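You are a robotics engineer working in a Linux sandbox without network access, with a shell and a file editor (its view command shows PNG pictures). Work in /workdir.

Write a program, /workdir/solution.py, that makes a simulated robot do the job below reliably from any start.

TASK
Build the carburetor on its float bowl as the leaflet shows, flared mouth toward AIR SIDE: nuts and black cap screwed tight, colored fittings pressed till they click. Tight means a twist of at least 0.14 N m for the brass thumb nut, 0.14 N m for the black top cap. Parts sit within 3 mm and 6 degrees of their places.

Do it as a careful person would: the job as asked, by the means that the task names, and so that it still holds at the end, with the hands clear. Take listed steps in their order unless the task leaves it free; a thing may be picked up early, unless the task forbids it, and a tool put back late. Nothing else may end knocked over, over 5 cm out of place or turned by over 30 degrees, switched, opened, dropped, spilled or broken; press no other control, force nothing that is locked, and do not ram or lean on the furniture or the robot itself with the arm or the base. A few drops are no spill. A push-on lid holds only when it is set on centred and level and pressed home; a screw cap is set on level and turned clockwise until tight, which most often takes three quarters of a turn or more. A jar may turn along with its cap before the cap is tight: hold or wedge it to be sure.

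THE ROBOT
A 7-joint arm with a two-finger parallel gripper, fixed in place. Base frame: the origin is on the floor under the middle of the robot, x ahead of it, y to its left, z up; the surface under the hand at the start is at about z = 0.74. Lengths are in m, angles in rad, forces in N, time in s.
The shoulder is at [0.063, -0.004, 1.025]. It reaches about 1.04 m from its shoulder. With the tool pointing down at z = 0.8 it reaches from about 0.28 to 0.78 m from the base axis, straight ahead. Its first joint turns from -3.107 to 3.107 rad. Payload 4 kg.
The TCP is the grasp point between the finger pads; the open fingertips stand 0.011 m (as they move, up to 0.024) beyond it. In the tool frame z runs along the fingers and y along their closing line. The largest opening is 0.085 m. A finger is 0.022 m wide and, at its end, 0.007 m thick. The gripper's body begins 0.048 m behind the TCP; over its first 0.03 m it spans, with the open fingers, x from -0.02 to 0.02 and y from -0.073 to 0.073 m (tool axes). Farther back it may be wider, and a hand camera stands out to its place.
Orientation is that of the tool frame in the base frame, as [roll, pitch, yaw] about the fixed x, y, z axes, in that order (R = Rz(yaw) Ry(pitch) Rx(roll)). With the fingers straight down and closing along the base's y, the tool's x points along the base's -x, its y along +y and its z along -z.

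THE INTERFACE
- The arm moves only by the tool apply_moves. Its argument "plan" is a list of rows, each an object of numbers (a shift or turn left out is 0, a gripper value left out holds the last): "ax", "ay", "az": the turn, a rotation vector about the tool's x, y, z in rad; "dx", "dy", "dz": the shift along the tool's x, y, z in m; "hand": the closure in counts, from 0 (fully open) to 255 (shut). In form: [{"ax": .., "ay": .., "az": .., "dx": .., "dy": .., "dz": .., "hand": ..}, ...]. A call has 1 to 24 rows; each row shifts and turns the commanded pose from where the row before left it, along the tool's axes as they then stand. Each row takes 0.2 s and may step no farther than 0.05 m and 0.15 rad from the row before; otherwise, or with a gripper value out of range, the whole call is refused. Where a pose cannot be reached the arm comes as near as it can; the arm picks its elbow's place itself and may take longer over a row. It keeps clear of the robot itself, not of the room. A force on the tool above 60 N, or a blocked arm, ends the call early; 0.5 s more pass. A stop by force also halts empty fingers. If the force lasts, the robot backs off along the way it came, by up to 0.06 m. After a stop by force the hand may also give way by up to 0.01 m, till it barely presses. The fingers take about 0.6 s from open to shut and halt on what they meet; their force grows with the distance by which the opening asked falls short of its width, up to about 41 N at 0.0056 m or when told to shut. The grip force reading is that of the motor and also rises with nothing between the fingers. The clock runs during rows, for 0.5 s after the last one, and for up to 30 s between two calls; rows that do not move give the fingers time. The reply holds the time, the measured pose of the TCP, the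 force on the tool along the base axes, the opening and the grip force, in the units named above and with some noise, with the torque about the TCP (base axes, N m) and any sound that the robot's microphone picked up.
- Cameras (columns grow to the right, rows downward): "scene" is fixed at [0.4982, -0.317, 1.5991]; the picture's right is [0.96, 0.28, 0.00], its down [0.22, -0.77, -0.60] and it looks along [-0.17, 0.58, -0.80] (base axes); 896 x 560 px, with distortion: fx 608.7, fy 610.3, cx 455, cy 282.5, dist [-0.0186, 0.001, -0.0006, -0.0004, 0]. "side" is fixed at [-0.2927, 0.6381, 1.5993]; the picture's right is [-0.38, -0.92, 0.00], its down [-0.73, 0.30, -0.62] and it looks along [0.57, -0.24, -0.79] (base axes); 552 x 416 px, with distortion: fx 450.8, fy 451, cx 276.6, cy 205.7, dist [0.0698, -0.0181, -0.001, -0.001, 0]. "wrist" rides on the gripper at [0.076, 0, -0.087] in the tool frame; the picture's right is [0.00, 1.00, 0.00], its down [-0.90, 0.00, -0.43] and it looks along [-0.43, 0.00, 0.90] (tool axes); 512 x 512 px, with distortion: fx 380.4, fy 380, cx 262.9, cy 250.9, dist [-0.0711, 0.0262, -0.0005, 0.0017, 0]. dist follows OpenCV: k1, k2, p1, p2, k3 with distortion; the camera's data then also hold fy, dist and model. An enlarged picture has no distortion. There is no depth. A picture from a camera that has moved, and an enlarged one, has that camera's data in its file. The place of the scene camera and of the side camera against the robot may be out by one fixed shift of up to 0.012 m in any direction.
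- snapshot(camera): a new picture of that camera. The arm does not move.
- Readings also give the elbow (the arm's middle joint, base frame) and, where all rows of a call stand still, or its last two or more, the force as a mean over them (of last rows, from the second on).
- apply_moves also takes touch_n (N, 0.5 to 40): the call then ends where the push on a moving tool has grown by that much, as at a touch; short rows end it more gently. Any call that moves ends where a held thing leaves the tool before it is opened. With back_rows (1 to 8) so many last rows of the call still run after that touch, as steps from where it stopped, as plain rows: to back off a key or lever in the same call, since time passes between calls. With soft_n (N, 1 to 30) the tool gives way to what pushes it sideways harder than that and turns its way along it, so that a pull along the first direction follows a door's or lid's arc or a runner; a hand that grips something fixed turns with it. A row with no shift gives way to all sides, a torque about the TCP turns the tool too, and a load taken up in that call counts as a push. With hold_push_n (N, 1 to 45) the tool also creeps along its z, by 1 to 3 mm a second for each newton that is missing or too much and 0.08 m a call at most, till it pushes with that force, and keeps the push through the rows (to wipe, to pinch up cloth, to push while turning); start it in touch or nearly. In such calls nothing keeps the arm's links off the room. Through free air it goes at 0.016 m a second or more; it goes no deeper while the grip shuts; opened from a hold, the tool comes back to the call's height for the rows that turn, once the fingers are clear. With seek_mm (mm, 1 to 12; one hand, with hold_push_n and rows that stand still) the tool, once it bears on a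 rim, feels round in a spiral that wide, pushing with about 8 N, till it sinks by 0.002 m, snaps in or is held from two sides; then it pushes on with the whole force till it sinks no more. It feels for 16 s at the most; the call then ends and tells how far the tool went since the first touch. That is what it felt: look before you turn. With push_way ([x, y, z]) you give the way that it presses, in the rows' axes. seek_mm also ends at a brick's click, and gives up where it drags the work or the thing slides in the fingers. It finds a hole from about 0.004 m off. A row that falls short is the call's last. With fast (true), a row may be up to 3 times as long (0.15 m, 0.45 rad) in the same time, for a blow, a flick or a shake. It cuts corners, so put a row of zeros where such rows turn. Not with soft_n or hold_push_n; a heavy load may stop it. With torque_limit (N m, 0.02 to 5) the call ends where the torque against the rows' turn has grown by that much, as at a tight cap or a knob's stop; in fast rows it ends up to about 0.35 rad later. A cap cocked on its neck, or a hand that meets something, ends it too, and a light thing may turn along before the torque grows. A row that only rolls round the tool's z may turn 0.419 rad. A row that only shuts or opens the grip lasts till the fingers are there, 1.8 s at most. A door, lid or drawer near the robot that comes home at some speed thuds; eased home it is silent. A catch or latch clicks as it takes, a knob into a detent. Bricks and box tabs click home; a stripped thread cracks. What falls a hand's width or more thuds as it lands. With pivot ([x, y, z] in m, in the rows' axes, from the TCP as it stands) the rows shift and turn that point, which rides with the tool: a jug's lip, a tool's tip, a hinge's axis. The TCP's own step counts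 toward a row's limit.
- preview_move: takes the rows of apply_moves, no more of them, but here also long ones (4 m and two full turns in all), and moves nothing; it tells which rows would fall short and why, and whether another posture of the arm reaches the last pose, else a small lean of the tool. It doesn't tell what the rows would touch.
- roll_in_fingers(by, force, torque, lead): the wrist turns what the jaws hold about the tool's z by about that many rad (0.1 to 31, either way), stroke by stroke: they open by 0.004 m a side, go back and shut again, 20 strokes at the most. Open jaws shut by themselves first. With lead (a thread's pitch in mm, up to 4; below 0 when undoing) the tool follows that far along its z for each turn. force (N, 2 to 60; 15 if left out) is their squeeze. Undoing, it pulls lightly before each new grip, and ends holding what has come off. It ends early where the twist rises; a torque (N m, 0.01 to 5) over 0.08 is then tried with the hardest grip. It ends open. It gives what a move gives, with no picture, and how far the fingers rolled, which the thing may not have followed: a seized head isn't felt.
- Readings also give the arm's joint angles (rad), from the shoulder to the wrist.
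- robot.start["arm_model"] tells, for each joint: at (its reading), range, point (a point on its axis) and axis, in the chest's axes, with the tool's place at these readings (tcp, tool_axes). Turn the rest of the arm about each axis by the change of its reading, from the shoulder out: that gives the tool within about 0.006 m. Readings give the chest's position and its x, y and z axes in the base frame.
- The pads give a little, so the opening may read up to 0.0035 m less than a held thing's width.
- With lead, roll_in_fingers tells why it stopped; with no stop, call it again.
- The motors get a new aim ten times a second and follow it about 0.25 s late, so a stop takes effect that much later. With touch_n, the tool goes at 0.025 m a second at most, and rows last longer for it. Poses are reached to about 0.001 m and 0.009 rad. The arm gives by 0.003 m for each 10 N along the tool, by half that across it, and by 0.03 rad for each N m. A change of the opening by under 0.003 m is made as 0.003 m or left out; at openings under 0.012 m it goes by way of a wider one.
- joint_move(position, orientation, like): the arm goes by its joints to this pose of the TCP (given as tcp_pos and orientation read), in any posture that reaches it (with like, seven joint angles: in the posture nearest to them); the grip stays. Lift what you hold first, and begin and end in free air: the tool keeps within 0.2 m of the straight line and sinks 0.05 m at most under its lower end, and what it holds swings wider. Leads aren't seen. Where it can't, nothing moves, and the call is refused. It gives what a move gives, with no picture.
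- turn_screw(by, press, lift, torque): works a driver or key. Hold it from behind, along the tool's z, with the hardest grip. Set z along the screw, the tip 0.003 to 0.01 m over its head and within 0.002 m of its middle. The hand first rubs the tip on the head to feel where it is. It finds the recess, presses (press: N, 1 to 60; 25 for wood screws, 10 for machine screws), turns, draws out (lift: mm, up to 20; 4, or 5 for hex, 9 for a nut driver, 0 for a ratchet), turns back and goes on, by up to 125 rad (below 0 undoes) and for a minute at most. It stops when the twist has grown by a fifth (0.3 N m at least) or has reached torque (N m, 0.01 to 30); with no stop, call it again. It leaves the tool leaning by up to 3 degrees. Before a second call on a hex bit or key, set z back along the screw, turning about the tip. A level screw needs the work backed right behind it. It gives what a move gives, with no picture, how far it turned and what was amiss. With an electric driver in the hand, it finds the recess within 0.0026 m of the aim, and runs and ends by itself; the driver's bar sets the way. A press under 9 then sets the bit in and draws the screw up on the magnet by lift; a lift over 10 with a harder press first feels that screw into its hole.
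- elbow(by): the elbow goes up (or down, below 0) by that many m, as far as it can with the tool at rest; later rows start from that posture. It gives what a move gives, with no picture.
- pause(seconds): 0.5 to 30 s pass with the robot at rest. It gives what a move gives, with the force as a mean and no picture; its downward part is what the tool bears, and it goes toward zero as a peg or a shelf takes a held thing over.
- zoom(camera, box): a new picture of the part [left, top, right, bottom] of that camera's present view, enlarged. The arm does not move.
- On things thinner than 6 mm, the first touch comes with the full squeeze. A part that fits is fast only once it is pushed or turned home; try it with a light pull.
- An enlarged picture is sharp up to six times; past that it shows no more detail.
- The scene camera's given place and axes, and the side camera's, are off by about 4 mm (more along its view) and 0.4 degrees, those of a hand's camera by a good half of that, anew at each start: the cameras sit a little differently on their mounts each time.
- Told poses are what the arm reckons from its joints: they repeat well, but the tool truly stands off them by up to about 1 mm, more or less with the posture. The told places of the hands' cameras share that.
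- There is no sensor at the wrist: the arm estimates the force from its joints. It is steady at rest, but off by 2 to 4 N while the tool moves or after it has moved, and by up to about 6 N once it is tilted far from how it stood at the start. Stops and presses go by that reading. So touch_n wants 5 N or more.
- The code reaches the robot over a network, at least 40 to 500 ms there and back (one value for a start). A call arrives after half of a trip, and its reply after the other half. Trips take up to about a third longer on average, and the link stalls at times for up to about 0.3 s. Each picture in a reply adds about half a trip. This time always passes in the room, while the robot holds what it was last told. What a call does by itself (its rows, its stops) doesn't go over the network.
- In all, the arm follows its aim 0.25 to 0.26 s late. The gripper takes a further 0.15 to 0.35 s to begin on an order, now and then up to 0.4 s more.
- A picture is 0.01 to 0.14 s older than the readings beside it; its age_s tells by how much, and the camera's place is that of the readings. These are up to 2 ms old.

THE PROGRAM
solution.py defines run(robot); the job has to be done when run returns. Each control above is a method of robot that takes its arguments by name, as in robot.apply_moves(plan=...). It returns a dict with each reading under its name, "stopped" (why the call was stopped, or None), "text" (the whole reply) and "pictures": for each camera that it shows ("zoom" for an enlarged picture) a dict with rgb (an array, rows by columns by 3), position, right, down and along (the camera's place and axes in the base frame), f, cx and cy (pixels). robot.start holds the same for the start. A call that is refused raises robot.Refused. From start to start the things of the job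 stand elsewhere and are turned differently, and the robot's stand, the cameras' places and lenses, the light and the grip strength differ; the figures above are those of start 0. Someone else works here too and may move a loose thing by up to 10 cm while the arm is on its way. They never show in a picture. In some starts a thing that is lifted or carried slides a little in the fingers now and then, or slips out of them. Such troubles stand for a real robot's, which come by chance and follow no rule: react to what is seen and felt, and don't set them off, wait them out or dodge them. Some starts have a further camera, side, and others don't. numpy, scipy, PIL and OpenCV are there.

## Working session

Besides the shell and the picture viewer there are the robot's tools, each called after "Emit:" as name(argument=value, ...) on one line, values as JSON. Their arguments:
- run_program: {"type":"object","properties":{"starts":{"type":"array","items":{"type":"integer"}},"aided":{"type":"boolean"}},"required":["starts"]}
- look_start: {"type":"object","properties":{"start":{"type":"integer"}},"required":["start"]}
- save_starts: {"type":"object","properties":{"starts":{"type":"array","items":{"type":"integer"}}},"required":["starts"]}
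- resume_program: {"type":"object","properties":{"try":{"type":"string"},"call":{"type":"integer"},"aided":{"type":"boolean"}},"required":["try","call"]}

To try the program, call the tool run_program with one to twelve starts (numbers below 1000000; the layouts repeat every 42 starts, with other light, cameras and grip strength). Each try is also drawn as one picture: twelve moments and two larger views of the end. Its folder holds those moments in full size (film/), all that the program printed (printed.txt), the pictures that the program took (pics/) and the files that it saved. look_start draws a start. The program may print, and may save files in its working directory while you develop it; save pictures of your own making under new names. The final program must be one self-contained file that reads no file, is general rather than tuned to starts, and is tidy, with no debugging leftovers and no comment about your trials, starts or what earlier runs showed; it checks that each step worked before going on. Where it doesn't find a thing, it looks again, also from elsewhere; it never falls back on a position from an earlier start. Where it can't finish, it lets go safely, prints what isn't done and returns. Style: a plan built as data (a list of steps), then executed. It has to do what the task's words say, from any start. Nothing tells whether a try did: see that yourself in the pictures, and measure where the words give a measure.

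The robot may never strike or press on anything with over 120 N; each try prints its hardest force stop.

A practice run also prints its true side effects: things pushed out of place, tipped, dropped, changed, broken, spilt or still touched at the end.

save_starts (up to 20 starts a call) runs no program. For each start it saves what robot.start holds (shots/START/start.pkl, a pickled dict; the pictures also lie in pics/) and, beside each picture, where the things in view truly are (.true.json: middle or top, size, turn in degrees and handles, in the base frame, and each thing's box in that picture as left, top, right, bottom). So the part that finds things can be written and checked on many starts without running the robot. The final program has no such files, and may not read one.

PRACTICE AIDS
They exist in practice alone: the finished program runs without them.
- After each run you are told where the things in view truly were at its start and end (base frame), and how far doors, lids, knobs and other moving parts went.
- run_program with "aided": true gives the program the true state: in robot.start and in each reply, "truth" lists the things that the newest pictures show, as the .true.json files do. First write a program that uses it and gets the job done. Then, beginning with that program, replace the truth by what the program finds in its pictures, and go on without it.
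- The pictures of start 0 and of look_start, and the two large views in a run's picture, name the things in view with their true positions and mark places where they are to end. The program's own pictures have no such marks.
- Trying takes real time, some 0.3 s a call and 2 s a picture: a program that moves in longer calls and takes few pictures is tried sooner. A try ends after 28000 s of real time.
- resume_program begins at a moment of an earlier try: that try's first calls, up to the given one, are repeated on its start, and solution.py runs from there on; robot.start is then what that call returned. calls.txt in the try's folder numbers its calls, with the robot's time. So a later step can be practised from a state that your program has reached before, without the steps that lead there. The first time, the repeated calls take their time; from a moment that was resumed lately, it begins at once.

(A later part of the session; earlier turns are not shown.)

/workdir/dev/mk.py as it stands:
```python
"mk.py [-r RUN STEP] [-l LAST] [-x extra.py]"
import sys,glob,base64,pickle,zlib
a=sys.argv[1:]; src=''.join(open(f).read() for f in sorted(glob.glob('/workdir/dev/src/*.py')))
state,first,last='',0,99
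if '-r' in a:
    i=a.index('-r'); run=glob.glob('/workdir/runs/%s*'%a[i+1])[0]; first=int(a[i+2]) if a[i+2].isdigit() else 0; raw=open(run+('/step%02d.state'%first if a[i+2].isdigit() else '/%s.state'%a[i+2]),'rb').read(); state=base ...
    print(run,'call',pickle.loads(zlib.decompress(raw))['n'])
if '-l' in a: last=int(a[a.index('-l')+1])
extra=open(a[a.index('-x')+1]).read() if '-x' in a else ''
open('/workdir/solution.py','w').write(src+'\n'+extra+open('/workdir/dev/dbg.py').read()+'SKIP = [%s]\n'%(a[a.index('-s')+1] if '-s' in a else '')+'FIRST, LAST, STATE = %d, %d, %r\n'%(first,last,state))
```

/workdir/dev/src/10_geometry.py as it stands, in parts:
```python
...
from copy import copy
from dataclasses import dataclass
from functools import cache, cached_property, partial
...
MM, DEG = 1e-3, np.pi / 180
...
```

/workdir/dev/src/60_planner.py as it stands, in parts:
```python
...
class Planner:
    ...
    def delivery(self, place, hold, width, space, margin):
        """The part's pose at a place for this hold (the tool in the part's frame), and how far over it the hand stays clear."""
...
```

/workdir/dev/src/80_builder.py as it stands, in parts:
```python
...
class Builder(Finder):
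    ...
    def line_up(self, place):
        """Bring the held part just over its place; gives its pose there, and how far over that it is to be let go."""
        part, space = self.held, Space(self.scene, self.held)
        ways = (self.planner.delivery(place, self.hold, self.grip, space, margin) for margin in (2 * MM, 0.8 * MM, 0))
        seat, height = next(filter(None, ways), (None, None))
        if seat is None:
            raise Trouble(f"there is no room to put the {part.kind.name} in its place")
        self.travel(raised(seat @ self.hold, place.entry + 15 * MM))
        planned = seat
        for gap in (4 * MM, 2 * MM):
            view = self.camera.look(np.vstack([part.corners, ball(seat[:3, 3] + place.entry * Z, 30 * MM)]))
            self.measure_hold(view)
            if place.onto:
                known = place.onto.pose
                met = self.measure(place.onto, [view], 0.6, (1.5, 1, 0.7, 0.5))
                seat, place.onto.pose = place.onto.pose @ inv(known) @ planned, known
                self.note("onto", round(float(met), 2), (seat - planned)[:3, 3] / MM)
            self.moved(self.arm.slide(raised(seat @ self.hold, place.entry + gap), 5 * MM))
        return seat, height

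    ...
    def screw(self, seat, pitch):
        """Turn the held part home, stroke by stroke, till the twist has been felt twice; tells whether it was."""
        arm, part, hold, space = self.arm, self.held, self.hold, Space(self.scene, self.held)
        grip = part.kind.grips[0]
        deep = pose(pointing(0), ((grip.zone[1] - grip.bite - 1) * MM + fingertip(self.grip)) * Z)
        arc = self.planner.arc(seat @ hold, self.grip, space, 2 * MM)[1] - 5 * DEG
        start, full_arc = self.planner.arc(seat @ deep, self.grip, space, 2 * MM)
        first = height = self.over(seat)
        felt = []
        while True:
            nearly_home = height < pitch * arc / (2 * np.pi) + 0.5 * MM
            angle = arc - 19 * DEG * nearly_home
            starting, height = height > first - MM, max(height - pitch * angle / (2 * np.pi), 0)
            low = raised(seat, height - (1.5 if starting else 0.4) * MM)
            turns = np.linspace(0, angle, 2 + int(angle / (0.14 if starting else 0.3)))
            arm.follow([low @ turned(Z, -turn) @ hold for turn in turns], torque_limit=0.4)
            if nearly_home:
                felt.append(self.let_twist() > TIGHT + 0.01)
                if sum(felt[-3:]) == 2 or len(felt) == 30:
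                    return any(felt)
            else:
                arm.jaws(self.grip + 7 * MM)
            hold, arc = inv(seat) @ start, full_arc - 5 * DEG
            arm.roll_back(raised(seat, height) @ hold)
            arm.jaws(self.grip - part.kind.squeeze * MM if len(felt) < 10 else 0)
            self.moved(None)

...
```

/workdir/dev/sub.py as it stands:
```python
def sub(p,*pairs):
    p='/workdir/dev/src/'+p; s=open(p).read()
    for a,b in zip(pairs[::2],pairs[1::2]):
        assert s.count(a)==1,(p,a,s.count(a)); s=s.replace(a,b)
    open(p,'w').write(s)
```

Emit:
resume_program(try="026_start9", call=87, aided=true)

```text
start 9: the program ran to its end; ended at 392 s after 58 calls; force stops 0; side effects: none; picture: runs/028_start9/film.png
truly, at the start (base frame, m): black float middle [0.457, 0.273, 0.752], turned 68.0 degrees; black float middle [0.336, 0.382, 0.752], turned 151.0 degrees; green bowl gasket middle [0.035, 0.573, 0.755], turned -45.0 degrees; carburetor body middle [0.213, 0.572, 0.779], turned 38.0 degrees; throttle slide middle [0.736, 0.175, 0.769], turned -70.0 degrees; brass jet needle middle [0.517, 0.333, 0.778], turned -45.0 degrees; slide spring middle [0.537, 0.379, 0.752], turned 142.0 degrees; brass thumb nut middle [0.174, 0.436, 0.751], turned 115.0 degrees; brass thumb nut middle [0.199, 0.696, 0.751], turned 111.0 degrees; black top cap middle [0.483, 0.108, 0.758], turned -67.0 degrees; red cable boot middle [0.238, 0.262, 0.748], turned 140.0 degrees; blue choke plunger middle [0.458, 0.175, 0.748], turned -85.0 degrees; yellow vent cap middle [0.601, 0.248, 0.773], turned -45.0 degrees; white fuel inlet middle [0.643, 0.205, 0.779], turned -45.0 degrees
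truly, at the end (base frame, m): black float middle [0.387, 0.461, 0.776], turned 135.0 degrees; black float middle [0.411, 0.437, 0.776], turned 135.0 degrees; green bowl gasket middle [0.035, 0.573, 0.755], turned -45.0 degrees; carburetor body middle [0.213, 0.572, 0.779], turned 38.0 degrees; throttle slide middle [0.736, 0.175, 0.769], turned -70.0 degrees; brass jet needle middle [0.517, 0.333, 0.778], turned -45.0 degrees; slide spring middle [0.537, 0.379, 0.752], turned 142.0 degrees; brass thumb nut middle [0.174, 0.436, 0.751], turned 115.0 degrees; brass thumb nut middle [0.199, 0.696, 0.751], turned 111.0 degrees; black top cap middle [0.483, 0.108, 0.758], turned -67.0 degrees; red cable boot middle [0.238, 0.262, 0.748], turned 140.0 degrees; blue choke plunger middle [0.458, 0.175, 0.748], turned -85.0 degrees; yellow vent cap middle [0.601, 0.248, 0.773], turned -45.0 degrees; white fuel inlet middle [0.643, 0.205, 0.779], turned -45.0 degrees; tip-up leaflet middle [0.726, 0.436, 0.873], turned 135.0 degrees; carburetor leaflet middle [0.368, 0.806, 0.873], turned -52.0 degrees
```

```bash
cd /workdir; cut -c1-140 runs/028_start9/log.txt | grep "^#" | tail -12; python3 dev/mk.py -r 026_start2 5 -s 6,7,8,9,10,11
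```

```text
# truth black float [17.6  0.2] z [24, 48] tilt 0 yaw -1.0
# check 0.92 [ 0.6  0.5  0.5 -0.8 -3.7  0.4]
# truth black float [-16.4  -1.2] z [24, 48] tilt 0 yaw -0.0
# truth black float [17.6  0.2] z [24, 48] tilt 0 yaw -1.0
# squared 3.25 0.57 [-0.3  0.8  0.2]
# check 0.89 [ 1.3 -0.   0.4  1.  -0.3 -1.8]
# truth black float [-16.4  -1.2] z [24, 48] tilt 0 yaw -0.0
# truth black float [17.6 -1.3] z [24, 48] tilt 0 yaw -0.0
# squared 2.55 0.27 [-1.   0.8  1.1]
# check 0.88 [ 1.  -0.1 -0.2  0.3 -0.1 -0. ]
# truth black float [-16.4  -1.2] z [24, 48] tilt 0 yaw -0.0
# truth black float [17.6 -1.3] z [24, 48] tilt 0 yaw -0.0
/workdir/runs/026_start2 call 349
```

Emit:
resume_program(try="026_start2", call=349, aided=true)

```text
start 2: the program ran to its end; ended at 1580 s after 384 calls; force stops 0; side effects: none; picture: runs/029_start2/film.png
truly, at the start (base frame, m): black float middle [0.255, 0.58, 0.752], turned -64.0 degrees; black float middle [-0.049, 0.537, 0.752], turned 90.0 degrees; green bowl gasket middle [0.034, 0.576, 0.755], turned -40.0 degrees; carburetor body middle [0.343, 0.276, 0.779], turned -169.0 degrees; throttle slide middle [0.637, 0.314, 0.769], turned -27.0 degrees; brass jet needle middle [0.517, 0.333, 0.778], turned -45.0 degrees; slide spring middle [0.765, 0.163, 0.752], turned -107.0 degrees; brass thumb nut middle [0.316, 0.434, 0.751], turned 79.0 degrees; brass thumb nut middle [0.329, 0.566, 0.751], turned -121.0 degrees; black top cap middle [0.499, 0.127, 0.758], turned -31.0 degrees; red cable boot middle [0.479, 0.576, 0.748], turned -150.0 degrees; blue choke plunger middle [0.484, 0.247, 0.748], turned -11.0 degrees; yellow vent cap middle [0.601, 0.247, 0.773], turned -45.0 degrees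; white fuel inlet middle [0.643, 0.205, 0.779], turned -45.0 degrees
truly, at the end (base frame, m): black float middle [0.389, 0.46, 0.776], turned -45.0 degrees; black float middle [0.41, 0.437, 0.776], turned -48.0 degrees; green bowl gasket middle [0.399, 0.449, 0.793], turned -45.0 degrees; carburetor body middle [0.397, 0.448, 0.834], turned -45.0 degrees; throttle slide middle [0.637, 0.314, 0.769], turned -27.0 degrees; brass jet needle middle [0.517, 0.333, 0.778], turned -45.0 degrees; slide spring middle [0.765, 0.163, 0.752], turned -107.0 degrees; brass thumb nut middle [0.445, 0.404, 0.815], turned -101.0 degrees; brass thumb nut middle [0.354, 0.494, 0.815], turned -56.0 degrees; black top cap middle [0.399, 0.449, 0.882], turned 157.0 degrees; red cable boot middle [0.399, 0.449, 0.903], turned -61.0 degrees; blue choke plunger middle [0.484, 0.247, 0.748], turned -11.0 degrees; yellow vent cap middle [0.601, 0.247, 0.773], turned -45.0 degrees; white fuel inlet middle [0.643, 0.205, 0.779], turned -45.0 degrees
Done: first float on its pin
Done: second float on its pin
Done: gasket over the studs
Done: body over the studs
Done: first thumb nut
second thumb nut: there is no room to put the thumb nut in its place
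second thumb nut: there is no room to put the thumb nut in its place
Done: second thumb nut
Done: white inlet in the side boss
Done: blue choke in the rear boss
Done: yellow vent in the front boss
Done: slide in the tower
Done: needle in the slide
Done: spring in the slide
Done: black cap on the tower
Done: red boot on the cap
```

```bash
cd /workdir; grep -E "^# (grasp|twist|check|trouble|truth|over)|^==|Traceback|Error|^cpu" runs/029_start2/log.txt | cut -c1-120
```

```text
== 5 second thumb nut call 349 cpu 1 wall 361
# grasp () 0.01
# over -0.24
# grasp (22, -60, 11.5, 4, 0) 0
# trouble there is no room to put the thumb nut in its place
# over 0.11
# grasp (22, -60, 11.5, 4, 0) 0
# trouble there is no room to put the thumb nut in its place
# over 0.24
# grasp (22, -60, 11.5, 4, 0) 0
# over 1.77
# grasp (22, 0, 16.0, 0, 0) 0
# over 6.33
# twist -0.07 [-19. -29. -33. -21. -28. -12.]
# twist 0.08 [-15.  -9. -31. -17. -34. -28.]
# twist 0.28 [  5.   3.  -5. -25. -23. -33.]
# twist 0.16 [ 13.  -8. -21. -27. -14. -22.]
# check 0.95 [-0.2 -0.2  0.3  0.3 -0.5 -0. ]
# truth brass thumb nut [64.3  0.2] z [60, 90] tilt 0
# truth brass thumb nut [-63.7  -0.5] z [60, 90] tilt 0
== 12 black cap on the tower call 606 cpu 16 wall 777
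# grasp (48, 0, 13.0, 0, 0) 0
# over 4.87
# twist -0.01 [-30.  -3. -17.  -7. -18. -22.]
# twist 0.36 [ -3.  10.  31. -18. -40. -13.]
# twist 0.41 [ 14.  21.  37. -15. -15. -21.]
# check 1.00 [-0.2 -0.7  0.7 -0.4  0.4 -0. ]
# truth black top cap [-0.  -0.5] z [124, 159] tilt 0
== 13 red boot on the cap call 668 cpu 18 wall 955
# grasp () 0.01
# over 0.05
# grasp (16, -60, 7.0, 0, 0) 0
# over 4.55
# check 0.88 [-0.3 -0.2 -0.1 -0.6 -0.5  0. ]
# truth red cable boot [-0.  -0.5] z [150, 177] tilt 0
cpu 23 calls 733 wall 1064 {'joint_move': array([ 56., 148.,   0.]), 'zoom': array([57., 38., 57.]), 'apply_moves': arra
```

```bash
cd /workdir; python3 - <<'E'
import sys,re; sys.path.insert(0,'dev')
from sub import sub
sub('80_builder.py','''        ways = (self.planner.delivery(place, self.hold, self.grip, space, margin) for margin in (2 * MM, 0.8 * MM, 0))
''','''        ways = (self.planner.delivery(replace(place, drop=place.drop + more * MM), self.hold, self.grip, space, margin * MM)
                for margin, more in ((2, 0), (0.8, 0), (0.8, 2), (0, 2)))
''','sum(felt[-3:]) == 2','sum(felt[-4:]) == 3','has been felt twice','has been felt three times','return any(felt)','return sum(felt) >= 3')
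sub('10_geometry.py','import dataclass','import dataclass, replace')
E
python3 dev/mk.py
```

```text
(no output)
```

Emit:
run_program(starts=[7,12,15,16,17,18,19,20,21,22,26,27], aided=true)

```text
start 7: the program ran to its end; ended at 1530 s after 859 calls; force stops 0; side effects: none; picture: runs/030_start7/film.png
truly, at the start (base frame, m): black float middle [0.184, 0.317, 0.752], turned 160.0 degrees; black float middle [0.194, 0.705, 0.752], turned -73.0 degrees; green bowl gasket middle [0.072, 0.536, 0.755], turned -40.0 degrees; carburetor body middle [0.271, 0.549, 0.779], turned -113.0 degrees; throttle slide middle [0.746, 0.226, 0.769], turned -58.0 degrees; brass jet needle middle [0.553, 0.298, 0.778], turned -45.0 degrees; slide spring middle [0.27, 0.26, 0.752], turned -165.0 degrees; brass thumb nut middle [0.274, 0.742, 0.751], turned 37.0 degrees; brass thumb nut middle [0.086, 0.424, 0.751], turned -147.0 degrees; black top cap middle [0.337, 0.301, 0.758], turned -102.0 degrees; red cable boot middle [0.675, 0.209, 0.748], turned 140.0 degrees; blue choke plunger middle [0.455, 0.099, 0.748], turned -144.0 degrees; yellow vent cap middle [0.636, 0.212, 0.773], turned -45.0 degrees; white fuel inlet middle [0.679, 0.17, 0.779], turned -45.0 degrees
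truly, at the end (base frame, m): black float middle [0.447, 0.403, 0.776], turned 135.0 degrees; black float middle [0.424, 0.425, 0.776], turned -46.0 degrees; green bowl gasket middle [0.435, 0.413, 0.793], turned -45.0 degrees; carburetor body middle [0.434, 0.412, 0.834], turned -45.0 degrees; throttle slide middle [0.435, 0.414, 0.836], turned -33.0 degrees; brass jet needle middle [0.435, 0.414, 0.838], turned -35.0 degrees; slide spring middle [0.436, 0.414, 0.872], turned -168.0 degrees; brass thumb nut middle [0.48, 0.368, 0.815], turned -83.0 degrees; brass thumb nut middle [0.39, 0.459, 0.815], turned -75.0 degrees; black top cap middle [0.435, 0.414, 0.881], turned 4.0 degrees; red cable boot middle [0.435, 0.414, 0.903], turned 160.0 degrees; blue choke plunger middle [0.46, 0.439, 0.859], turned -50.0 degrees; yellow vent cap middle [0.408, 0.387, 0.859], turned -16.0 degrees; white fuel inlet middle [0.441, 0.38, 0.848], turned 29.0 degrees
Done: first float on its pin
Done: second float on its pin
Done: gasket over the studs
Done: body over the studs
Done: first thumb nut
Done: second thumb nut
Done: white inlet in the side boss
Done: blue choke in the rear boss
Done: yellow vent in the front boss
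Done: slide in the tower
Done: needle in the slide
Done: spring in the slide
Done: black cap on the tower
Done: red boot on the cap

start 12: the program ran to its end; ended at 2304 s after 1083 calls; force stops 0; side effects: none; picture: runs/030_start12/film.png
truly, at the start (base frame, m): black float middle [0.314, 0.279, 0.752], turned -18.0 degrees; black float middle [0.276, 0.357, 0.752], turned 87.0 degrees; green bowl gasket middle [0.177, 0.431, 0.755], turned -45.0 degrees; carburetor body middle [0.383, 0.473, 0.779], turned -136.0 degrees; throttle slide middle [0.514, 0.077, 0.769], turned 93.0 degrees; brass jet needle middle [0.659, 0.192, 0.778], turned -45.0 degrees; slide spring middle [0.683, 0.103, 0.752], turned -142.0 degrees; brass thumb nut middle [0.439, 0.405, 0.751], turned -88.0 degrees; brass thumb nut middle [0.448, 0.262, 0.751], turned -112.0 degrees; black top cap middle [0.588, 0.018, 0.758], turned -41.0 degrees; red cable boot middle [0.601, 0.373, 0.748], turned 169.0 degrees; blue choke plunger middle [0.836, -0.011, 0.748], turned -24.0 degrees; yellow vent cap middle [0.742, 0.106, 0.773], turned -45.0 degrees; white fuel inlet middle [0.785, 0.064, 0.779], turned -45.0 degrees
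truly, at the end (base frame, m): black float middle [0.53, 0.32, 0.776], turned -45.0 degrees; black float middle [0.553, 0.297, 0.776], turned 137.0 degrees; green bowl gasket middle [0.541, 0.307, 0.793], turned 135.0 degrees; carburetor body middle [0.54, 0.307, 0.834], turned -45.0 degrees; throttle slide middle [0.541, 0.308, 0.836], turned 107.0 degrees; brass jet needle middle [0.541, 0.308, 0.838], turned -50.0 degrees; slide spring middle [0.542, 0.308, 0.872], turned -127.0 degrees; brass thumb nut middle [0.586, 0.262, 0.815], turned -85.0 degrees; brass thumb nut middle [0.496, 0.353, 0.815], turned -48.0 degrees; black top cap middle [0.541, 0.308, 0.882], turned 139.0 degrees; red cable boot middle [0.541, 0.308, 0.903], turned 145.0 degrees; blue choke plunger middle [0.567, 0.333, 0.859], turned -100.0 degrees; yellow vent cap middle [0.514, 0.281, 0.859], turned 0.0 degrees; white fuel inlet middle [0.547, 0.274, 0.848], turned 45.0 degrees
Done: first float on its pin
Done: second float on its pin
Done: gasket over the studs
Done: body over the studs
first thumb nut: the thumb nut is no longer at its place
Done: first thumb nut
Done: second thumb nut
Done: white inlet in the side boss
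Done: blue choke in the rear boss
Done: yellow vent in the front boss
Done: slide in the tower
Done: needle in the slide
Done: spring in the slide
Done: black cap on the tower
Done: red boot on the cap

start 15: the program ran to its end; ended at 1940 s after 1067 calls; force stops 0; side effects: none; picture: runs/030_start15/film.png
truly, at the start (base frame, m): black float middle [0.185, 0.378, 0.752], turned 89.0 degrees; black float middle [0.29, 0.581, 0.752], turned 124.0 degrees; green bowl gasket middle [0.106, 0.573, 0.755], turned -45.0 degrees; carburetor body middle [0.341, 0.344, 0.779], turned -155.0 degrees; throttle slide middle [0.513, 0.176, 0.769], turned -147.0 degrees; brass jet needle middle [0.588, 0.333, 0.778], turned -45.0 degrees; slide spring middle [0.782, 0.208, 0.752], turned -104.0 degrees; brass thumb nut middle [0.231, 0.703, 0.751], turned 69.0 degrees; brass thumb nut middle [0.402, 0.593, 0.751], turned 180.0 degrees; black top cap middle [0.628, 0.058, 0.758], turned 137.0 degrees; red cable boot middle [0.471, 0.298, 0.748], turned -45.0 degrees; blue choke plunger middle [0.615, 0.171, 0.748], turned -11.0 degrees; yellow vent cap middle [0.672, 0.248, 0.773], turned -45.0 degrees; white fuel inlet middle [0.714, 0.205, 0.779], turned -45.0 degrees
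truly, at the end (base frame, m): black float middle [0.482, 0.437, 0.776], turned 135.0 degrees; black float middle [0.459, 0.46, 0.776], turned 134.0 degrees; green bowl gasket middle [0.47, 0.449, 0.793], turned -45.0 degrees; carburetor body middle [0.469, 0.448, 0.834], turned -45.0 degrees; throttle slide middle [0.47, 0.45, 0.836], turned -120.0 degrees; brass jet needle middle [0.471, 0.45, 0.838], turned 45.0 degrees; slide spring middle [0.471, 0.45, 0.872], turned -78.0 degrees; brass thumb nut middle [0.425, 0.494, 0.815], turned -76.0 degrees; brass thumb nut middle [0.515, 0.404, 0.815], turned -67.0 degrees; black top cap middle [0.47, 0.449, 0.882], turned -77.0 degrees; red cable boot middle [0.47, 0.449, 0.903], turned 145.0 degrees; blue choke plunger middle [0.496, 0.475, 0.859], turned -52.0 degrees; yellow vent cap middle [0.443, 0.423, 0.859], turned 14.0 degrees; white fuel inlet middle [0.476, 0.415, 0.848], turned 29.0 degrees
Done: first float on its pin
Done: second float on its pin
Done: gasket over the studs
Done: body over the studs
Done: first thumb nut
Done: second thumb nut
Done: white inlet in the side boss
Done: blue choke in the rear boss
Done: yellow vent in the front boss
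Done: slide in the tower
Done: needle in the slide
Done: spring in the slide
Done: black cap on the tower
Done: red boot on the cap

start 16: the program ran to its end; ended at 1838 s after 976 calls; force stops 0; side effects: none; picture: runs/030_start16/film.png
truly, at the start (base frame, m): black float middle [0.241, 0.383, 0.752], turned -55.0 degrees; black float middle [0.322, 0.295, 0.752], turned -1.0 degrees; green bowl gasket middle [0.141, 0.467, 0.755], turned -45.0 degrees; carburetor body middle [0.386, 0.418, 0.779], turned -163.0 degrees; throttle slide middle [0.588, 0.109, 0.769], turned 83.0 degrees; brass jet needle middle [0.623, 0.227, 0.778], turned -45.0 degrees; slide spring middle [0.444, 0.173, 0.752], turned -64.0 degrees; brass thumb nut middle [0.229, 0.512, 0.751], turned 138.0 degrees; brass thumb nut middle [0.223, 0.677, 0.751], turned 52.0 degrees; black top cap middle [0.722, 0.022, 0.758], turned -131.0 degrees; red cable boot middle [0.376, 0.253, 0.748], turned -109.0 degrees; blue choke plunger middle [0.472, 0.088, 0.748], turned -95.0 degrees; yellow vent cap middle [0.707, 0.142, 0.773], turned -45.0 degrees; white fuel inlet middle [0.75, 0.099, 0.779], turned -45.0 degrees
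truly, at the end (base frame, m): black float middle [0.517, 0.331, 0.776], turned -45.0 degrees; black float middle [0.494, 0.355, 0.776], turned -45.0 degrees; green bowl gasket middle [0.506, 0.344, 0.793], turned 135.0 degrees; carburetor body middle [0.504, 0.342, 0.834], turned -45.0 degrees; throttle slide middle [0.506, 0.343, 0.836], turned 100.0 degrees; brass jet needle middle [0.506, 0.344, 0.838], turned -33.0 degrees; slide spring middle [0.505, 0.344, 0.872], turned -66.0 degrees; brass thumb nut middle [0.46, 0.388, 0.815], turned -81.0 degrees; brass thumb nut middle [0.551, 0.298, 0.815], turned -84.0 degrees; black top cap middle [0.505, 0.344, 0.882], turned 46.0 degrees; red cable boot middle [0.505, 0.344, 0.903], turned 154.0 degrees; blue choke plunger middle [0.531, 0.369, 0.859], turned -37.0 degrees; yellow vent cap middle [0.479, 0.317, 0.859], turned -30.0 degrees; white fuel inlet middle [0.511, 0.31, 0.848], turned 30.0 degrees
Done: first float on its pin
Done: second float on its pin
Done: gasket over the studs
Done: body over the studs
Done: first thumb nut
Done: second thumb nut
Done: white inlet in the side boss
Done: blue choke in the rear boss
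Done: yellow vent in the front boss
Done: slide in the tower
Done: needle in the slide
spring in the slide: no free way for the hand
Done: spring in the slide
Done: black cap on the tower
Done: red boot on the cap

start 17: the program ran to its end; ended at 1843 s after 994 calls; force stops 0; side effects: none; picture: runs/030_start17/film.png
truly, at the start (base frame, m): black float middle [0.434, -0.019, 0.752], turned 67.0 degrees; black float middle [0.552, 0.111, 0.752], turned -9.0 degrees; green bowl gasket middle [0.38, 0.28, 0.755], turned -90.0 degrees; carburetor body middle [0.556, 0.241, 0.779], turned -120.0 degrees; throttle slide middle [0.627, -0.272, 0.769], turned -55.0 degrees; brass jet needle middle [0.551, -0.23, 0.778], turned -90.0 degrees; slide spring middle [0.363, 0.102, 0.752], turned -7.0 degrees; brass thumb nut middle [0.295, 0.322, 0.751], turned 85.0 degrees; brass thumb nut middle [0.504, 0.397, 0.751], turned -136.0 degrees; black top cap middle [0.54, -0.49, 0.758], turned 26.0 degrees; red cable boot middle [0.323, -0.078, 0.748], turned -149.0 degrees; blue choke plunger middle [0.635, -0.38, 0.748], turned -116.0 degrees; yellow vent cap middle [0.55, -0.35, 0.773], turned -90.0 degrees; white fuel inlet middle [0.55, -0.41, 0.779], turned -90.0 degrees
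truly, at the end (base frame, m): black float middle [0.55, -0.082, 0.776], turned 90.0 degrees; black float middle [0.549, -0.049, 0.776], turned -89.0 degrees; green bowl gasket middle [0.551, -0.065, 0.793], turned 90.0 degrees; carburetor body middle [0.548, -0.065, 0.834], turned -90.0 degrees; throttle slide middle [0.55, -0.065, 0.836], turned 3.0 degrees; brass jet needle middle [0.55, -0.065, 0.838], turned -96.0 degrees; slide spring middle [0.55, -0.065, 0.872], turned -37.0 degrees; brass thumb nut middle [0.55, -0.129, 0.815], turned -113.0 degrees; brass thumb nut middle [0.55, -0.001, 0.815], turned -94.0 degrees; black top cap middle [0.55, -0.065, 0.882], turned -147.0 degrees; red cable boot middle [0.55, -0.065, 0.903], turned -176.0 degrees; blue choke plunger middle [0.586, -0.065, 0.859], turned -114.0 degrees; yellow vent cap middle [0.512, -0.065, 0.859], turned -59.0 degrees; white fuel inlet middle [0.53, -0.093, 0.848], turned -15.0 degrees
Done: first float on its pin
Done: second float on its pin
Done: gasket over the studs
Done: body over the studs
Done: first thumb nut
Done: second thumb nut
Done: white inlet in the side boss
Done: blue choke in the rear boss
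Done: yellow vent in the front boss
Done: slide in the tower
Done: needle in the slide
Done: spring in the slide
Done: black cap on the tower
red boot on the cap: the red cable boot is no longer at its place
Done: red boot on the cap

start 18: the program ran to its end; ended at 1108 s after 541 calls; force stops 0; side effects: none; picture: runs/030_start18/film.png
truly, at the start (base frame, m): black float middle [0.263, 0.332, 0.752], turned -126.0 degrees; black float middle [0.186, 0.735, 0.752], turned -30.0 degrees; green bowl gasket middle [0.141, 0.537, 0.755], turned -45.0 degrees; carburetor body middle [0.378, 0.546, 0.779], turned -135.0 degrees; throttle slide middle [0.563, 0.073, 0.769], turned -51.0 degrees; brass jet needle middle [0.623, 0.298, 0.778], turned -45.0 degrees; slide spring middle [0.655, 0.173, 0.752], turned 153.0 degrees; brass thumb nut middle [0.286, 0.573, 0.751], turned -76.0 degrees; brass thumb nut middle [0.072, 0.475, 0.751], turned -48.0 degrees; black top cap middle [0.354, 0.343, 0.758], turned 72.0 degrees; red cable boot middle [0.43, 0.206, 0.748], turned -124.0 degrees; blue choke plunger middle [0.501, 0.27, 0.748], turned -87.0 degrees; yellow vent cap middle [0.707, 0.212, 0.773], turned -45.0 degrees; white fuel inlet middle [0.75, 0.17, 0.779], turned -45.0 degrees
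truly, at the end (base frame, m): black float middle [0.516, 0.402, 0.776], turned 135.0 degrees; black float middle [0.493, 0.425, 0.776], turned -45.0 degrees; green bowl gasket middle [0.506, 0.414, 0.794], turned 135.0 degrees; carburetor body middle [0.505, 0.412, 0.834], turned -45.0 degrees; throttle slide middle [0.563, 0.073, 0.769], turned -51.0 degrees; brass jet needle middle [0.623, 0.298, 0.778], turned -45.0 degrees; slide spring middle [0.655, 0.173, 0.752], turned 153.0 degrees; brass thumb nut middle [0.46, 0.459, 0.815], turned -55.0 degrees; brass thumb nut middle [0.072, 0.475, 0.751], turned -48.0 degrees; black top cap middle [0.354, 0.343, 0.758], turned 72.0 degrees; red cable boot middle [0.43, 0.206, 0.748], turned -124.0 degrees; blue choke plunger middle [0.501, 0.27, 0.748], turned -87.0 degrees; yellow vent cap middle [0.707, 0.212, 0.773], turned -45.0 degrees; white fuel inlet middle [0.75, 0.17, 0.779], turned -45.0 degrees
Done: first float on its pin
Done: second float on its pin
Done: gasket over the studs
Done: body over the studs
first thumb nut: the thumb nut is no longer at its place
Done: first thumb nut
Stopped: the thumb nut was not found. Not done: second thumb nut; white inlet in the side boss; blue choke in the rear boss; yellow vent in the front boss; slide in the tower; needle in the slide; spring in the slide; black cap on the tower; red boot on the cap.

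start 19: the program ran to its end; ended at 813 s after 364 calls; force stops 0; side effects: none; picture: runs/030_start19/film.png
truly, at the start (base frame, m): black float middle [0.443, -0.049, 0.752], turned 115.0 degrees; black float middle [0.39, 0.052, 0.752], turned -21.0 degrees; green bowl gasket middle [0.383, 0.181, 0.755], turned -87.0 degrees; carburetor body middle [0.556, 0.178, 0.779], turned -26.0 degrees; throttle slide middle [0.343, -0.368, 0.769], turned 168.0 degrees; brass jet needle middle [0.551, -0.331, 0.778], turned -90.0 degrees; slide spring middle [0.453, -0.256, 0.752], turned -159.0 degrees; brass thumb nut middle [0.578, -0.042, 0.751], turned 163.0 degrees; brass thumb nut middle [0.428, -0.159, 0.751], turned -92.0 degrees; black top cap middle [0.427, -0.338, 0.758], turned 122.0 degrees; red cable boot middle [0.397, -0.609, 0.748], turned -127.0 degrees; blue choke plunger middle [0.49, -0.445, 0.748], turned -90.0 degrees; yellow vent cap middle [0.55, -0.45, 0.773], turned -90.0 degrees; white fuel inlet middle [0.55, -0.51, 0.779], turned -90.0 degrees
truly, at the end (base frame, m): black float middle [0.549, -0.182, 0.776], turned 89.0 degrees; black float middle [0.55, -0.15, 0.776], turned -89.0 degrees; green bowl gasket middle [0.551, -0.166, 0.794], turned 90.0 degrees; carburetor body middle [0.548, -0.165, 0.834], turned -91.0 degrees; throttle slide middle [0.343, -0.368, 0.769], turned 168.0 degrees; brass jet needle middle [0.551, -0.331, 0.778], turned -90.0 degrees; slide spring middle [0.453, -0.256, 0.752], turned -159.0 degrees; brass thumb nut middle [0.55, -0.101, 0.815], turned 59.0 degrees; brass thumb nut middle [0.428, -0.159, 0.751], turned -92.0 degrees; black top cap middle [0.427, -0.338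, 0.758], turned 122.0 degrees; red cable boot middle [0.397, -0.609, 0.748], turned -127.0 degrees; blue choke plunger middle [0.49, -0.445, 0.748], turned -90.0 degrees; yellow vent cap middle [0.55, -0.45, 0.773], turned -90.0 degrees; white fuel inlet middle [0.55, -0.51, 0.779], turned -90.0 degrees
Done: first float on its pin
Done: second float on its pin
Done: gasket over the studs
body over the studs: the carburetor body is no longer at its place
Done: body over the studs
Done: first thumb nut
second thumb nut: there is no room to take the thumb nut
second thumb nut: there is no room to take the thumb nut
Stopped: there is no room to take the thumb nut. Not done: second thumb nut; white inlet in the side boss; blue choke in the rear boss; yellow vent in the front boss; slide in the tower; needle in the slide; spring in the slide; black cap on the tower; red boot on the cap.

start 20: the program ran to its end; ended at 2327 s after 1200 calls; force stops 0; side effects: none; picture: runs/030_start20/film.png
truly, at the start (base frame, m): black float middle [0.54, 0.158, 0.752], turned -88.0 degrees; black float middle [0.386, 0.61, 0.752], turned -84.0 degrees; green bowl gasket middle [0.177, 0.502, 0.755], turned -45.0 degrees; carburetor body middle [0.396, 0.332, 0.779], turned 76.0 degrees; throttle slide middle [0.858, 0.127, 0.769], turned 35.0 degrees; brass jet needle middle [0.659, 0.262, 0.778], turned -45.0 degrees; slide spring middle [0.582, 0.045, 0.752], turned -124.0 degrees; brass thumb nut middle [0.257, 0.676, 0.751], turned -86.0 degrees; brass thumb nut middle [0.509, 0.53, 0.751], turned -178.0 degrees; black top cap middle [0.566, 0.239, 0.758], turned 90.0 degrees; red cable boot middle [0.479, 0.265, 0.748], turned 29.0 degrees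; blue choke plunger middle [0.646, 0.048, 0.748], turned -40.0 degrees; yellow vent cap middle [0.742, 0.177, 0.773], turned -45.0 degrees; white fuel inlet middle [0.785, 0.135, 0.779], turned -45.0 degrees
truly, at the end (base frame, m): black float middle [0.552, 0.367, 0.776], turned -44.0 degrees; black float middle [0.529, 0.39, 0.776], turned -45.0 degrees; green bowl gasket middle [0.541, 0.379, 0.793], turned 135.0 degrees; carburetor body middle [0.539, 0.377, 0.834], turned -45.0 degrees; throttle slide middle [0.541, 0.379, 0.836], turned 47.0 degrees; slide spring middle [0.541, 0.379, 0.872], turned -79.0 degrees; brass thumb nut middle [0.496, 0.424, 0.815], turned -74.0 degrees; brass thumb nut middle [0.586, 0.333, 0.815], turned -138.0 degrees; black top cap middle [0.541, 0.379, 0.882], turned -111.0 degrees; red cable boot middle [0.541, 0.379, 0.903], turned -80.0 degrees; blue choke plunger middle [0.566, 0.404, 0.859], turned -51.0 degrees; yellow vent cap middle [0.514, 0.352, 0.859], turned 45.0 degrees; white fuel inlet middle [0.546, 0.345, 0.848], turned 45.0 degrees
Done: first float on its pin
Done: second float on its pin
Done: gasket over the studs
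Done: body over the studs
Done: first thumb nut
second thumb nut: the thumb nut is no longer at its place
Done: second thumb nut
Done: white inlet in the side boss
Done: blue choke in the rear boss
Done: yellow vent in the front boss
Done: slide in the tower
Done: needle in the slide
Done: spring in the slide
Done: black cap on the tower
Done: red boot on the cap

start 21: the program ran to its end; ended at 2213 s after 1071 calls; force stops 0; side effects: none; picture: runs/030_start21/film.png
truly, at the start (base frame, m): black float middle [0.428, -0.206, 0.752], turned 69.0 degrees; black float middle [0.571, 0.098, 0.752], turned 17.0 degrees; green bowl gasket middle [0.38, 0.28, 0.755], turned -90.0 degrees; carburetor body middle [0.389, -0.013, 0.779], turned -156.0 degrees; throttle slide middle [0.632, -0.163, 0.769], turned -64.0 degrees; brass jet needle middle [0.551, -0.231, 0.778], turned -90.0 degrees; slide spring middle [0.374, -0.282, 0.752], turned 146.0 degrees; brass thumb nut middle [0.502, 0.25, 0.751], turned 18.0 degrees; brass thumb nut middle [0.29, 0.24, 0.751], turned -31.0 degrees; black top cap middle [0.586, -0.513, 0.758], turned 52.0 degrees; red cable boot middle [0.486, -0.202, 0.748], turned 24.0 degrees; blue choke plunger middle [0.368, -0.386, 0.748], turned 76.0 degrees; yellow vent cap middle [0.55, -0.35, 0.773], turned -90.0 degrees; white fuel inlet middle [0.55, -0.41, 0.779], turned -90.0 degrees
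truly, at the end (base frame, m): black float middle [0.55, -0.082, 0.776], turned 89.0 degrees; black float middle [0.55, -0.049, 0.776], turned 89.0 degrees; green bowl gasket middle [0.551, -0.066, 0.793], turned 90.0 degrees; carburetor body middle [0.548, -0.065, 0.834], turned -90.0 degrees; throttle slide middle [0.551, -0.065, 0.836], turned 14.0 degrees; brass jet needle middle [0.551, -0.065, 0.838], turned -106.0 degrees; slide spring middle [0.55, -0.065, 0.872], turned 176.0 degrees; brass thumb nut middle [0.55, -0.001, 0.815], turned -129.0 degrees; brass thumb nut middle [0.55, -0.129, 0.815], turned -134.0 degrees; black top cap middle [0.55, -0.065, 0.882], turned -121.0 degrees; red cable boot middle [0.55, -0.065, 0.903], turned -108.0 degrees; blue choke plunger middle [0.586, -0.065, 0.859], turned -114.0 degrees; yellow vent cap middle [0.512, -0.065, 0.859], turned -60.0 degrees; white fuel inlet middle [0.53, -0.093, 0.848], turned -15.0 degrees
Done: first float on its pin
Done: second float on its pin
Done: gasket over the studs
Done: body over the studs
Done: first thumb nut
Done: second thumb nut
Done: white inlet in the side boss
Done: blue choke in the rear boss
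Done: yellow vent in the front boss
Done: slide in the tower
Done: needle in the slide
Done: spring in the slide
Done: black cap on the tower
red boot on the cap: the arm was stopped: the arm was blocked (hand on something outside); the commanded pose is now the measured one
Done: red boot on the cap

start 22: the program ran to its end; ended at 364 s after 164 calls; force stops 0; side effects: none; picture: runs/030_start22/film.png
truly, at the start (base frame, m): black float middle [0.298, 0.521, 0.752], turned -152.0 degrees; black float middle [0.597, 0.427, 0.752], turned -78.0 degrees; green bowl gasket middle [0.177, 0.502, 0.755], turned -45.0 degrees; carburetor body middle [0.326, 0.631, 0.779], turned -58.0 degrees; throttle slide middle [0.932, 0.1, 0.769], turned 104.0 degrees; brass jet needle middle [0.659, 0.262, 0.778], turned -45.0 degrees; slide spring middle [0.7, 0.332, 0.752], turned 149.0 degrees; brass thumb nut middle [0.442, 0.264, 0.751], turned 150.0 degrees; brass thumb nut middle [0.409, 0.516, 0.751], turned 135.0 degrees; black top cap middle [0.825, 0.188, 0.758], turned -170.0 degrees; red cable boot middle [0.658, 0.377, 0.748], turned -133.0 degrees; blue choke plunger middle [0.42, 0.449, 0.748], turned -96.0 degrees; yellow vent cap middle [0.742, 0.177, 0.773], turned -45.0 degrees; white fuel inlet middle [0.785, 0.134, 0.779], turned -45.0 degrees
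truly, at the end (base frame, m): black float middle [0.298, 0.521, 0.752], turned -152.0 degrees; black float middle [0.529, 0.389, 0.776], turned -44.0 degrees; green bowl gasket middle [0.177, 0.502, 0.755], turned -45.0 degrees; carburetor body middle [0.326, 0.631, 0.779], turned -58.0 degrees; throttle slide middle [0.932, 0.1, 0.769], turned 104.0 degrees; brass jet needle middle [0.659, 0.262, 0.778], turned -45.0 degrees; slide spring middle [0.7, 0.332, 0.752], turned 149.0 degrees; brass thumb nut middle [0.442, 0.264, 0.751], turned 150.0 degrees; brass thumb nut middle [0.409, 0.516, 0.751], turned 135.0 degrees; black top cap middle [0.825, 0.188, 0.758], turned -170.0 degrees; red cable boot middle [0.658, 0.377, 0.748], turned -133.0 degrees; blue choke plunger middle [0.42, 0.449, 0.748], turned -96.0 degrees; yellow vent cap middle [0.742, 0.177, 0.773], turned -45.0 degrees; white fuel inlet middle [0.785, 0.134, 0.779], turned -45.0 degrees
Done: first float on its pin
Stopped: the float was not found. Not done: second float on its pin; gasket over the studs; body over the studs; first thumb nut; second thumb nut; white inlet in the side boss; blue choke in the rear boss; yellow vent in the front boss; slide in the tower; needle in the slide; spring in the slide; black cap on the tower; red boot on the cap.

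start 26: the program ran to its end; ended at 2004 s after 1054 calls; force stops 0; side effects: none; picture: runs/030_start26/film.png
truly, at the start (base frame, m): black float middle [0.326, 0.418, 0.752], turned 162.0 degrees; black float middle [0.262, 0.719, 0.752], turned -39.0 degrees; green bowl gasket middle [0.141, 0.537, 0.755], turned -45.0 degrees; carburetor body middle [0.333, 0.585, 0.779], turned -53.0 degrees; throttle slide middle [0.623, -0.032, 0.769], turned -25.0 degrees; brass jet needle middle [0.623, 0.298, 0.778], turned -45.0 degrees; slide spring middle [0.379, 0.229, 0.752], turned 77.0 degrees; brass thumb nut middle [0.29, 0.329, 0.751], turned 38.0 degrees; brass thumb nut middle [0.188, 0.423, 0.751], turned -49.0 degrees; black top cap middle [0.456, 0.263, 0.758], turned 2.0 degrees; red cable boot middle [0.428, 0.467, 0.748], turned 107.0 degrees; blue choke plunger middle [0.539, 0.493, 0.748], turned -89.0 degrees; yellow vent cap middle [0.707, 0.212, 0.773], turned -45.0 degrees; white fuel inlet middle [0.75, 0.17, 0.779], turned -45.0 degrees
truly, at the end (base frame, m): black float middle [0.517, 0.403, 0.776], turned 136.0 degrees; black float middle [0.495, 0.426, 0.776], turned -46.0 degrees; green bowl gasket middle [0.505, 0.414, 0.793], turned 135.0 degrees; carburetor body middle [0.504, 0.413, 0.834], turned -45.0 degrees; throttle slide middle [0.505, 0.415, 0.836], turned 17.0 degrees; brass jet needle middle [0.505, 0.415, 0.838], turned 18.0 degrees; slide spring middle [0.506, 0.415, 0.872], turned 92.0 degrees; brass thumb nut middle [0.46, 0.459, 0.815], turned -78.0 degrees; brass thumb nut middle [0.551, 0.369, 0.815], turned -83.0 degrees; black top cap middle [0.506, 0.415, 0.882], turned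 165.0 degrees; red cable boot middle [0.506, 0.415, 0.903], turned 125.0 degrees; blue choke plunger middle [0.531, 0.44, 0.859], turned -51.0 degrees; yellow vent cap middle [0.479, 0.388, 0.859], turned -15.0 degrees; white fuel inlet middle [0.511, 0.381, 0.848], turned 28.0 degrees
Done: first float on its pin
Done: second float on its pin
Done: gasket over the studs
Done: body over the studs
Done: first thumb nut
Done: second thumb nut
Done: white inlet in the side boss
Done: blue choke in the rear boss
Done: yellow vent in the front boss
Done: slide in the tower
Done: needle in the slide
Done: spring in the slide
Done: black cap on the tower
red boot on the cap: the red cable boot does not go into its place
Done: red boot on the cap

start 27: the program ran to its end; ended at 1775 s after 922 calls; force stops 0; side effects: none; picture: runs/030_start27/film.png
truly, at the start (base frame, m): black float middle [0.238, 0.491, 0.752], turned -132.0 degrees; black float middle [0.354, 0.746, 0.752], turned -162.0 degrees; green bowl gasket middle [0.14, 0.612, 0.755], turned -48.0 degrees; carburetor body middle [0.342, 0.603, 0.779], turned -45.0 degrees; throttle slide middle [0.513, 0.226, 0.769], turned 83.0 degrees; brass jet needle middle [0.623, 0.368, 0.778], turned -45.0 degrees; slide spring middle [0.599, 0.485, 0.752], turned -84.0 degrees; brass thumb nut middle [0.447, 0.624, 0.751], turned 12.0 degrees; brass thumb nut middle [0.255, 0.556, 0.751], turned -171.0 degrees; black top cap middle [0.713, 0.158, 0.758], turned 123.0 degrees; red cable boot middle [0.389, 0.387, 0.748], turned -136.0 degrees; blue choke plunger middle [0.564, 0.261, 0.748], turned -71.0 degrees; yellow vent cap middle [0.707, 0.283, 0.773], turned -45.0 degrees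; white fuel inlet middle [0.75, 0.24, 0.779], turned -45.0 degrees
truly, at the end (base frame, m): black float middle [0.517, 0.473, 0.776], turned 133.0 degrees; black float middle [0.494, 0.495, 0.776], turned -46.0 degrees; green bowl gasket middle [0.505, 0.484, 0.793], turned -45.0 degrees; carburetor body middle [0.505, 0.484, 0.834], turned -45.0 degrees; throttle slide middle [0.505, 0.484, 0.836], turned 103.0 degrees; brass jet needle middle [0.505, 0.485, 0.838], turned -35.0 degrees; slide spring middle [0.506, 0.484, 0.872], turned -82.0 degrees; brass thumb nut middle [0.46, 0.53, 0.815], turned 95.0 degrees; brass thumb nut middle [0.551, 0.439, 0.815], turned 103.0 degrees; black top cap middle [0.506, 0.485, 0.882], turned -97.0 degrees; red cable boot middle [0.506, 0.485, 0.903], turned -64.0 degrees; blue choke plunger middle [0.531, 0.51, 0.859], turned -84.0 degrees; yellow vent cap middle [0.479, 0.458, 0.859], turned -30.0 degrees; white fuel inlet middle [0.512, 0.451, 0.848], turned 15.0 degrees
Done: first float on its pin
Done: second float on its pin
Done: gasket over the studs
Done: body over the studs
Done: first thumb nut
Done: second thumb nut
Done: white inlet in the side boss
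Done: blue choke in the rear boss
Done: yellow vent in the front boss
Done: slide in the tower
Done: needle in the slide
Done: spring in the slide
Done: black cap on the tower
Done: red boot on the cap
```

```bash
cd /workdir; echo 22; grep "^thing" runs/030_start22/log.txt | cut -c1-80; awk '/^== 1 /,0' runs/030_start22/log.txt | grep -E "^#" | cut -c1-130; echo 18; grep "^thing thumb" runs/030_start18/log.txt;  awk '/^== 4 /,0' runs/030_start18/log.txt | grep -E "^# (exam|troub|conf)|^==" | cut -c1-130; echo 19; grep "^thing thumb" runs/030_start19/log.txt; awk '/^== 5 /,0' runs/030_start19/log.txt | grep -E "^# (exam|troub|conf)|^==" | cut -c1-130; python3 dev/p1.py 030_start22:step01 030_start18:step05 030_start19:step05
```

```text
22
thing float bowl 0.79 [ 0. -0. 37.] up 1.0 0
thing leaflet stand 0.75 [-248.6  201.8  134. ] up 1.0 -2
thing leaflet stand 0.51 [239.4 213.8 134. ] up 1.0 -180
thing rack 0.78 [255.    0.4  14.6] up 1.0 -0
thing gasket 0.71 [-346.  -169.7   15.1] up 1.0 -180
thing cradle 0.00 [-346.  -169.7    6.6] up 1.0 -180
thing carburetor body 0.85 [-332.1   26.9   38.8] up 1.0 -13
thing black top cap 0.73 [-275.   -67.2   23.1] up 0.0 1
thing float 0.88 [ 4.6 74.8 11.5] up -0.0 -6
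thing float 0.54 [340.7  60.7  11.9] up 0.0 -1
thing red cable boot 0.85 [83.6 82.7  7.6] up -0.0 -1
thing blue choke plunger 0.79 [-135.9  -35.     8.1] up -0.0 -151
thing white fuel inlet 0.79 [345.2   1.1  38.5] up 1.0 45
thing thumb nut 0.89 [-191.8    4.4   10.7] up -0.0 -2
thing thumb nut 0.86 [  10.4 -150.9   10.4] up -0.0 -2
thing yellow vent cap 0.89 [285.2   1.2  33.1] up 1.0 45
thing jet needle 0.64 [165.6   2.6  37.9] up 1.0 45
thing slide spring 0.85 [144.6  81.1  11.5] up 1.0 45
thing throttle slide 0.72 [-74.9 311.5  15.6] up 0.0 -3
# examine float [(0.09, 0.16, 0.0), (0.06, 0.09, 1.0), (0.06, 0.11, 0.0), (0.06, 0.13, 0.0)]
# examine float [(0.17, 0.28, -0.0), (0.12, 0.16, 1.0), (0.11, 0.16, 0.0), (0.13, 0.2, -0.0)]
# examine float [(0.13, 0.21, 0.0), (0.12, 0.16, 1.0), (0.22, 0.32, 0.0), (0.13, 0.2, 0.0)]
# examine float [(0.0, 0.08, -0.0), (0.0, 0.07, 1.0), (0.0, 0.06, 0.0), (0.0, 0.05, 0.0)]
# examine float [(0.01, 0.17, 0.0), (0.02, 0.31, 1.0), (0.03, 0.39, -0.0), (0.03, 0.31, 0.0)]
# truth black float [-15.9  -0.9] z [24, 48] tilt 0 yaw 1.0
18
thing thumb nut 0.81 [-268.6  -42.7   10.6] up 0.0 -70
thing thumb nut 0.70 [287.5   3.2  15.2] up 1.0 45
== 4 first thumb nut call 162 cpu 65 wall 545
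# examine thumb nut [(0.83, 0.97, 0.0), (0.34, 0.49, 1.0), (0.83, 0.97, 0.0), (0.43, 0.59, -1.0), (0.36, 0.45, 0.0), (0.36, 0.46, 
# confirm 0.98 [-0.1 -0.2  0. ]
# confirm 0.95 [ 0.   0.3 -0. ]
# confirm 0.38 [0.1 0.8 0. ]
# trouble the thumb nut is no longer at its place
# examine thumb nut [(0.48, 0.58, -0.0), (0.29, 0.49, 1.0), (0.82, 0.99, 0.0), (0.35, 0.55, -1.0), (0.46, 0.61, 0.0), (0.41, 0.54,
# confirm 0.97 [-0.2  0.1 -0. ]
# confirm 1.00 [ 0.1  0.1 -0. ]
# confirm 1.00 [-0.1 -0.9  0. ]
# confirm 0.95 [ 0.   0.2 -0. ]
== 5 second thumb nut call 440 cpu 79 wall 979
# examine thumb nut [(0.16, 0.38, 1.0), (0.25, 0.39, 1.0), (0.11, 0.19, -0.0), (0.17, 0.26, -1.0), (0.17, 0.32, -0.0)]
# examine thumb nut [(0.25, 0.46, -1.0), (0.22, 0.34, 1.0), (0.14, 0.24, -0.0), (0.17, 0.25, -1.0), (0.3, 0.55, 0.0)]
# examine thumb nut [(0.17, 0.28, 1.0), (0.22, 0.35, 1.0), (0.2, 0.35, 0.0), (0.14, 0.21, -1.0), (0.14, 0.25, -0.0)]
# examine thumb nut [(0.03, 0.17, -0.0), (0.14, 0.24, 1.0), (0.14, 0.27, 0.0), (0.17, 0.26, -1.0), (0.01, 0.39, -0.0), (0.21, 0.44
# examine thumb nut [(0.01, 0.14, -0.0), (0.02, 0.15, 1.0), (0.02, 0.17, -0.0), (0.02, 0.13, -1.0), (0.02, 0.14, -0.0), (0.02, 0.1
# examine thumb nut [(0.04, 0.21, -1.0), (0.03, 0.26, 1.0), (0.03, 0.35, -0.0), (0.02, 0.19, -1.0), (0.04, 0.35, -0.0)]
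19
thing thumb nut 0.88 [-123.4   28.7   10.7] up -0.0 -146
thing thumb nut 0.69 [287.5   5.4  15. ] up 1.0 90
== 5 second thumb nut call 338 cpu 71 wall 836
# examine thumb nut [(0.14, 0.29, 1.0), (0.22, 0.33, 1.0), (0.43, 0.71, 0.0), (0.24, 0.36, -1.0), (0.5, 0.83, 0.0)]
# trouble there is no room to take the thumb nut
# examine thumb nut [(0.52, 0.86, 0.0), (0.11, 0.17, 1.0), (0.0, 0.0, 0.0), (0.22, 0.47, -1.0), (0.51, 0.85, 0.0), (0.0, 0.0, 0.0)
# trouble there is no room to take the thumb nut
# examine thumb nut [(0.5, 0.83, 0.0), (0.16, 0.25, 1.0), (0.32, 0.53, -0.0), (0.17, 0.25, -1.0), (0.49, 0.81, 0.0), (0.0, 0.0, 0.
# examine thumb nut [(0.18, 0.3, -1.0), (0.19, 0.31, 1.0), (0.56, 0.96, 0.0), (0.22, 0.34, -1.0), (0.0, 0.0, 0.0)]
```

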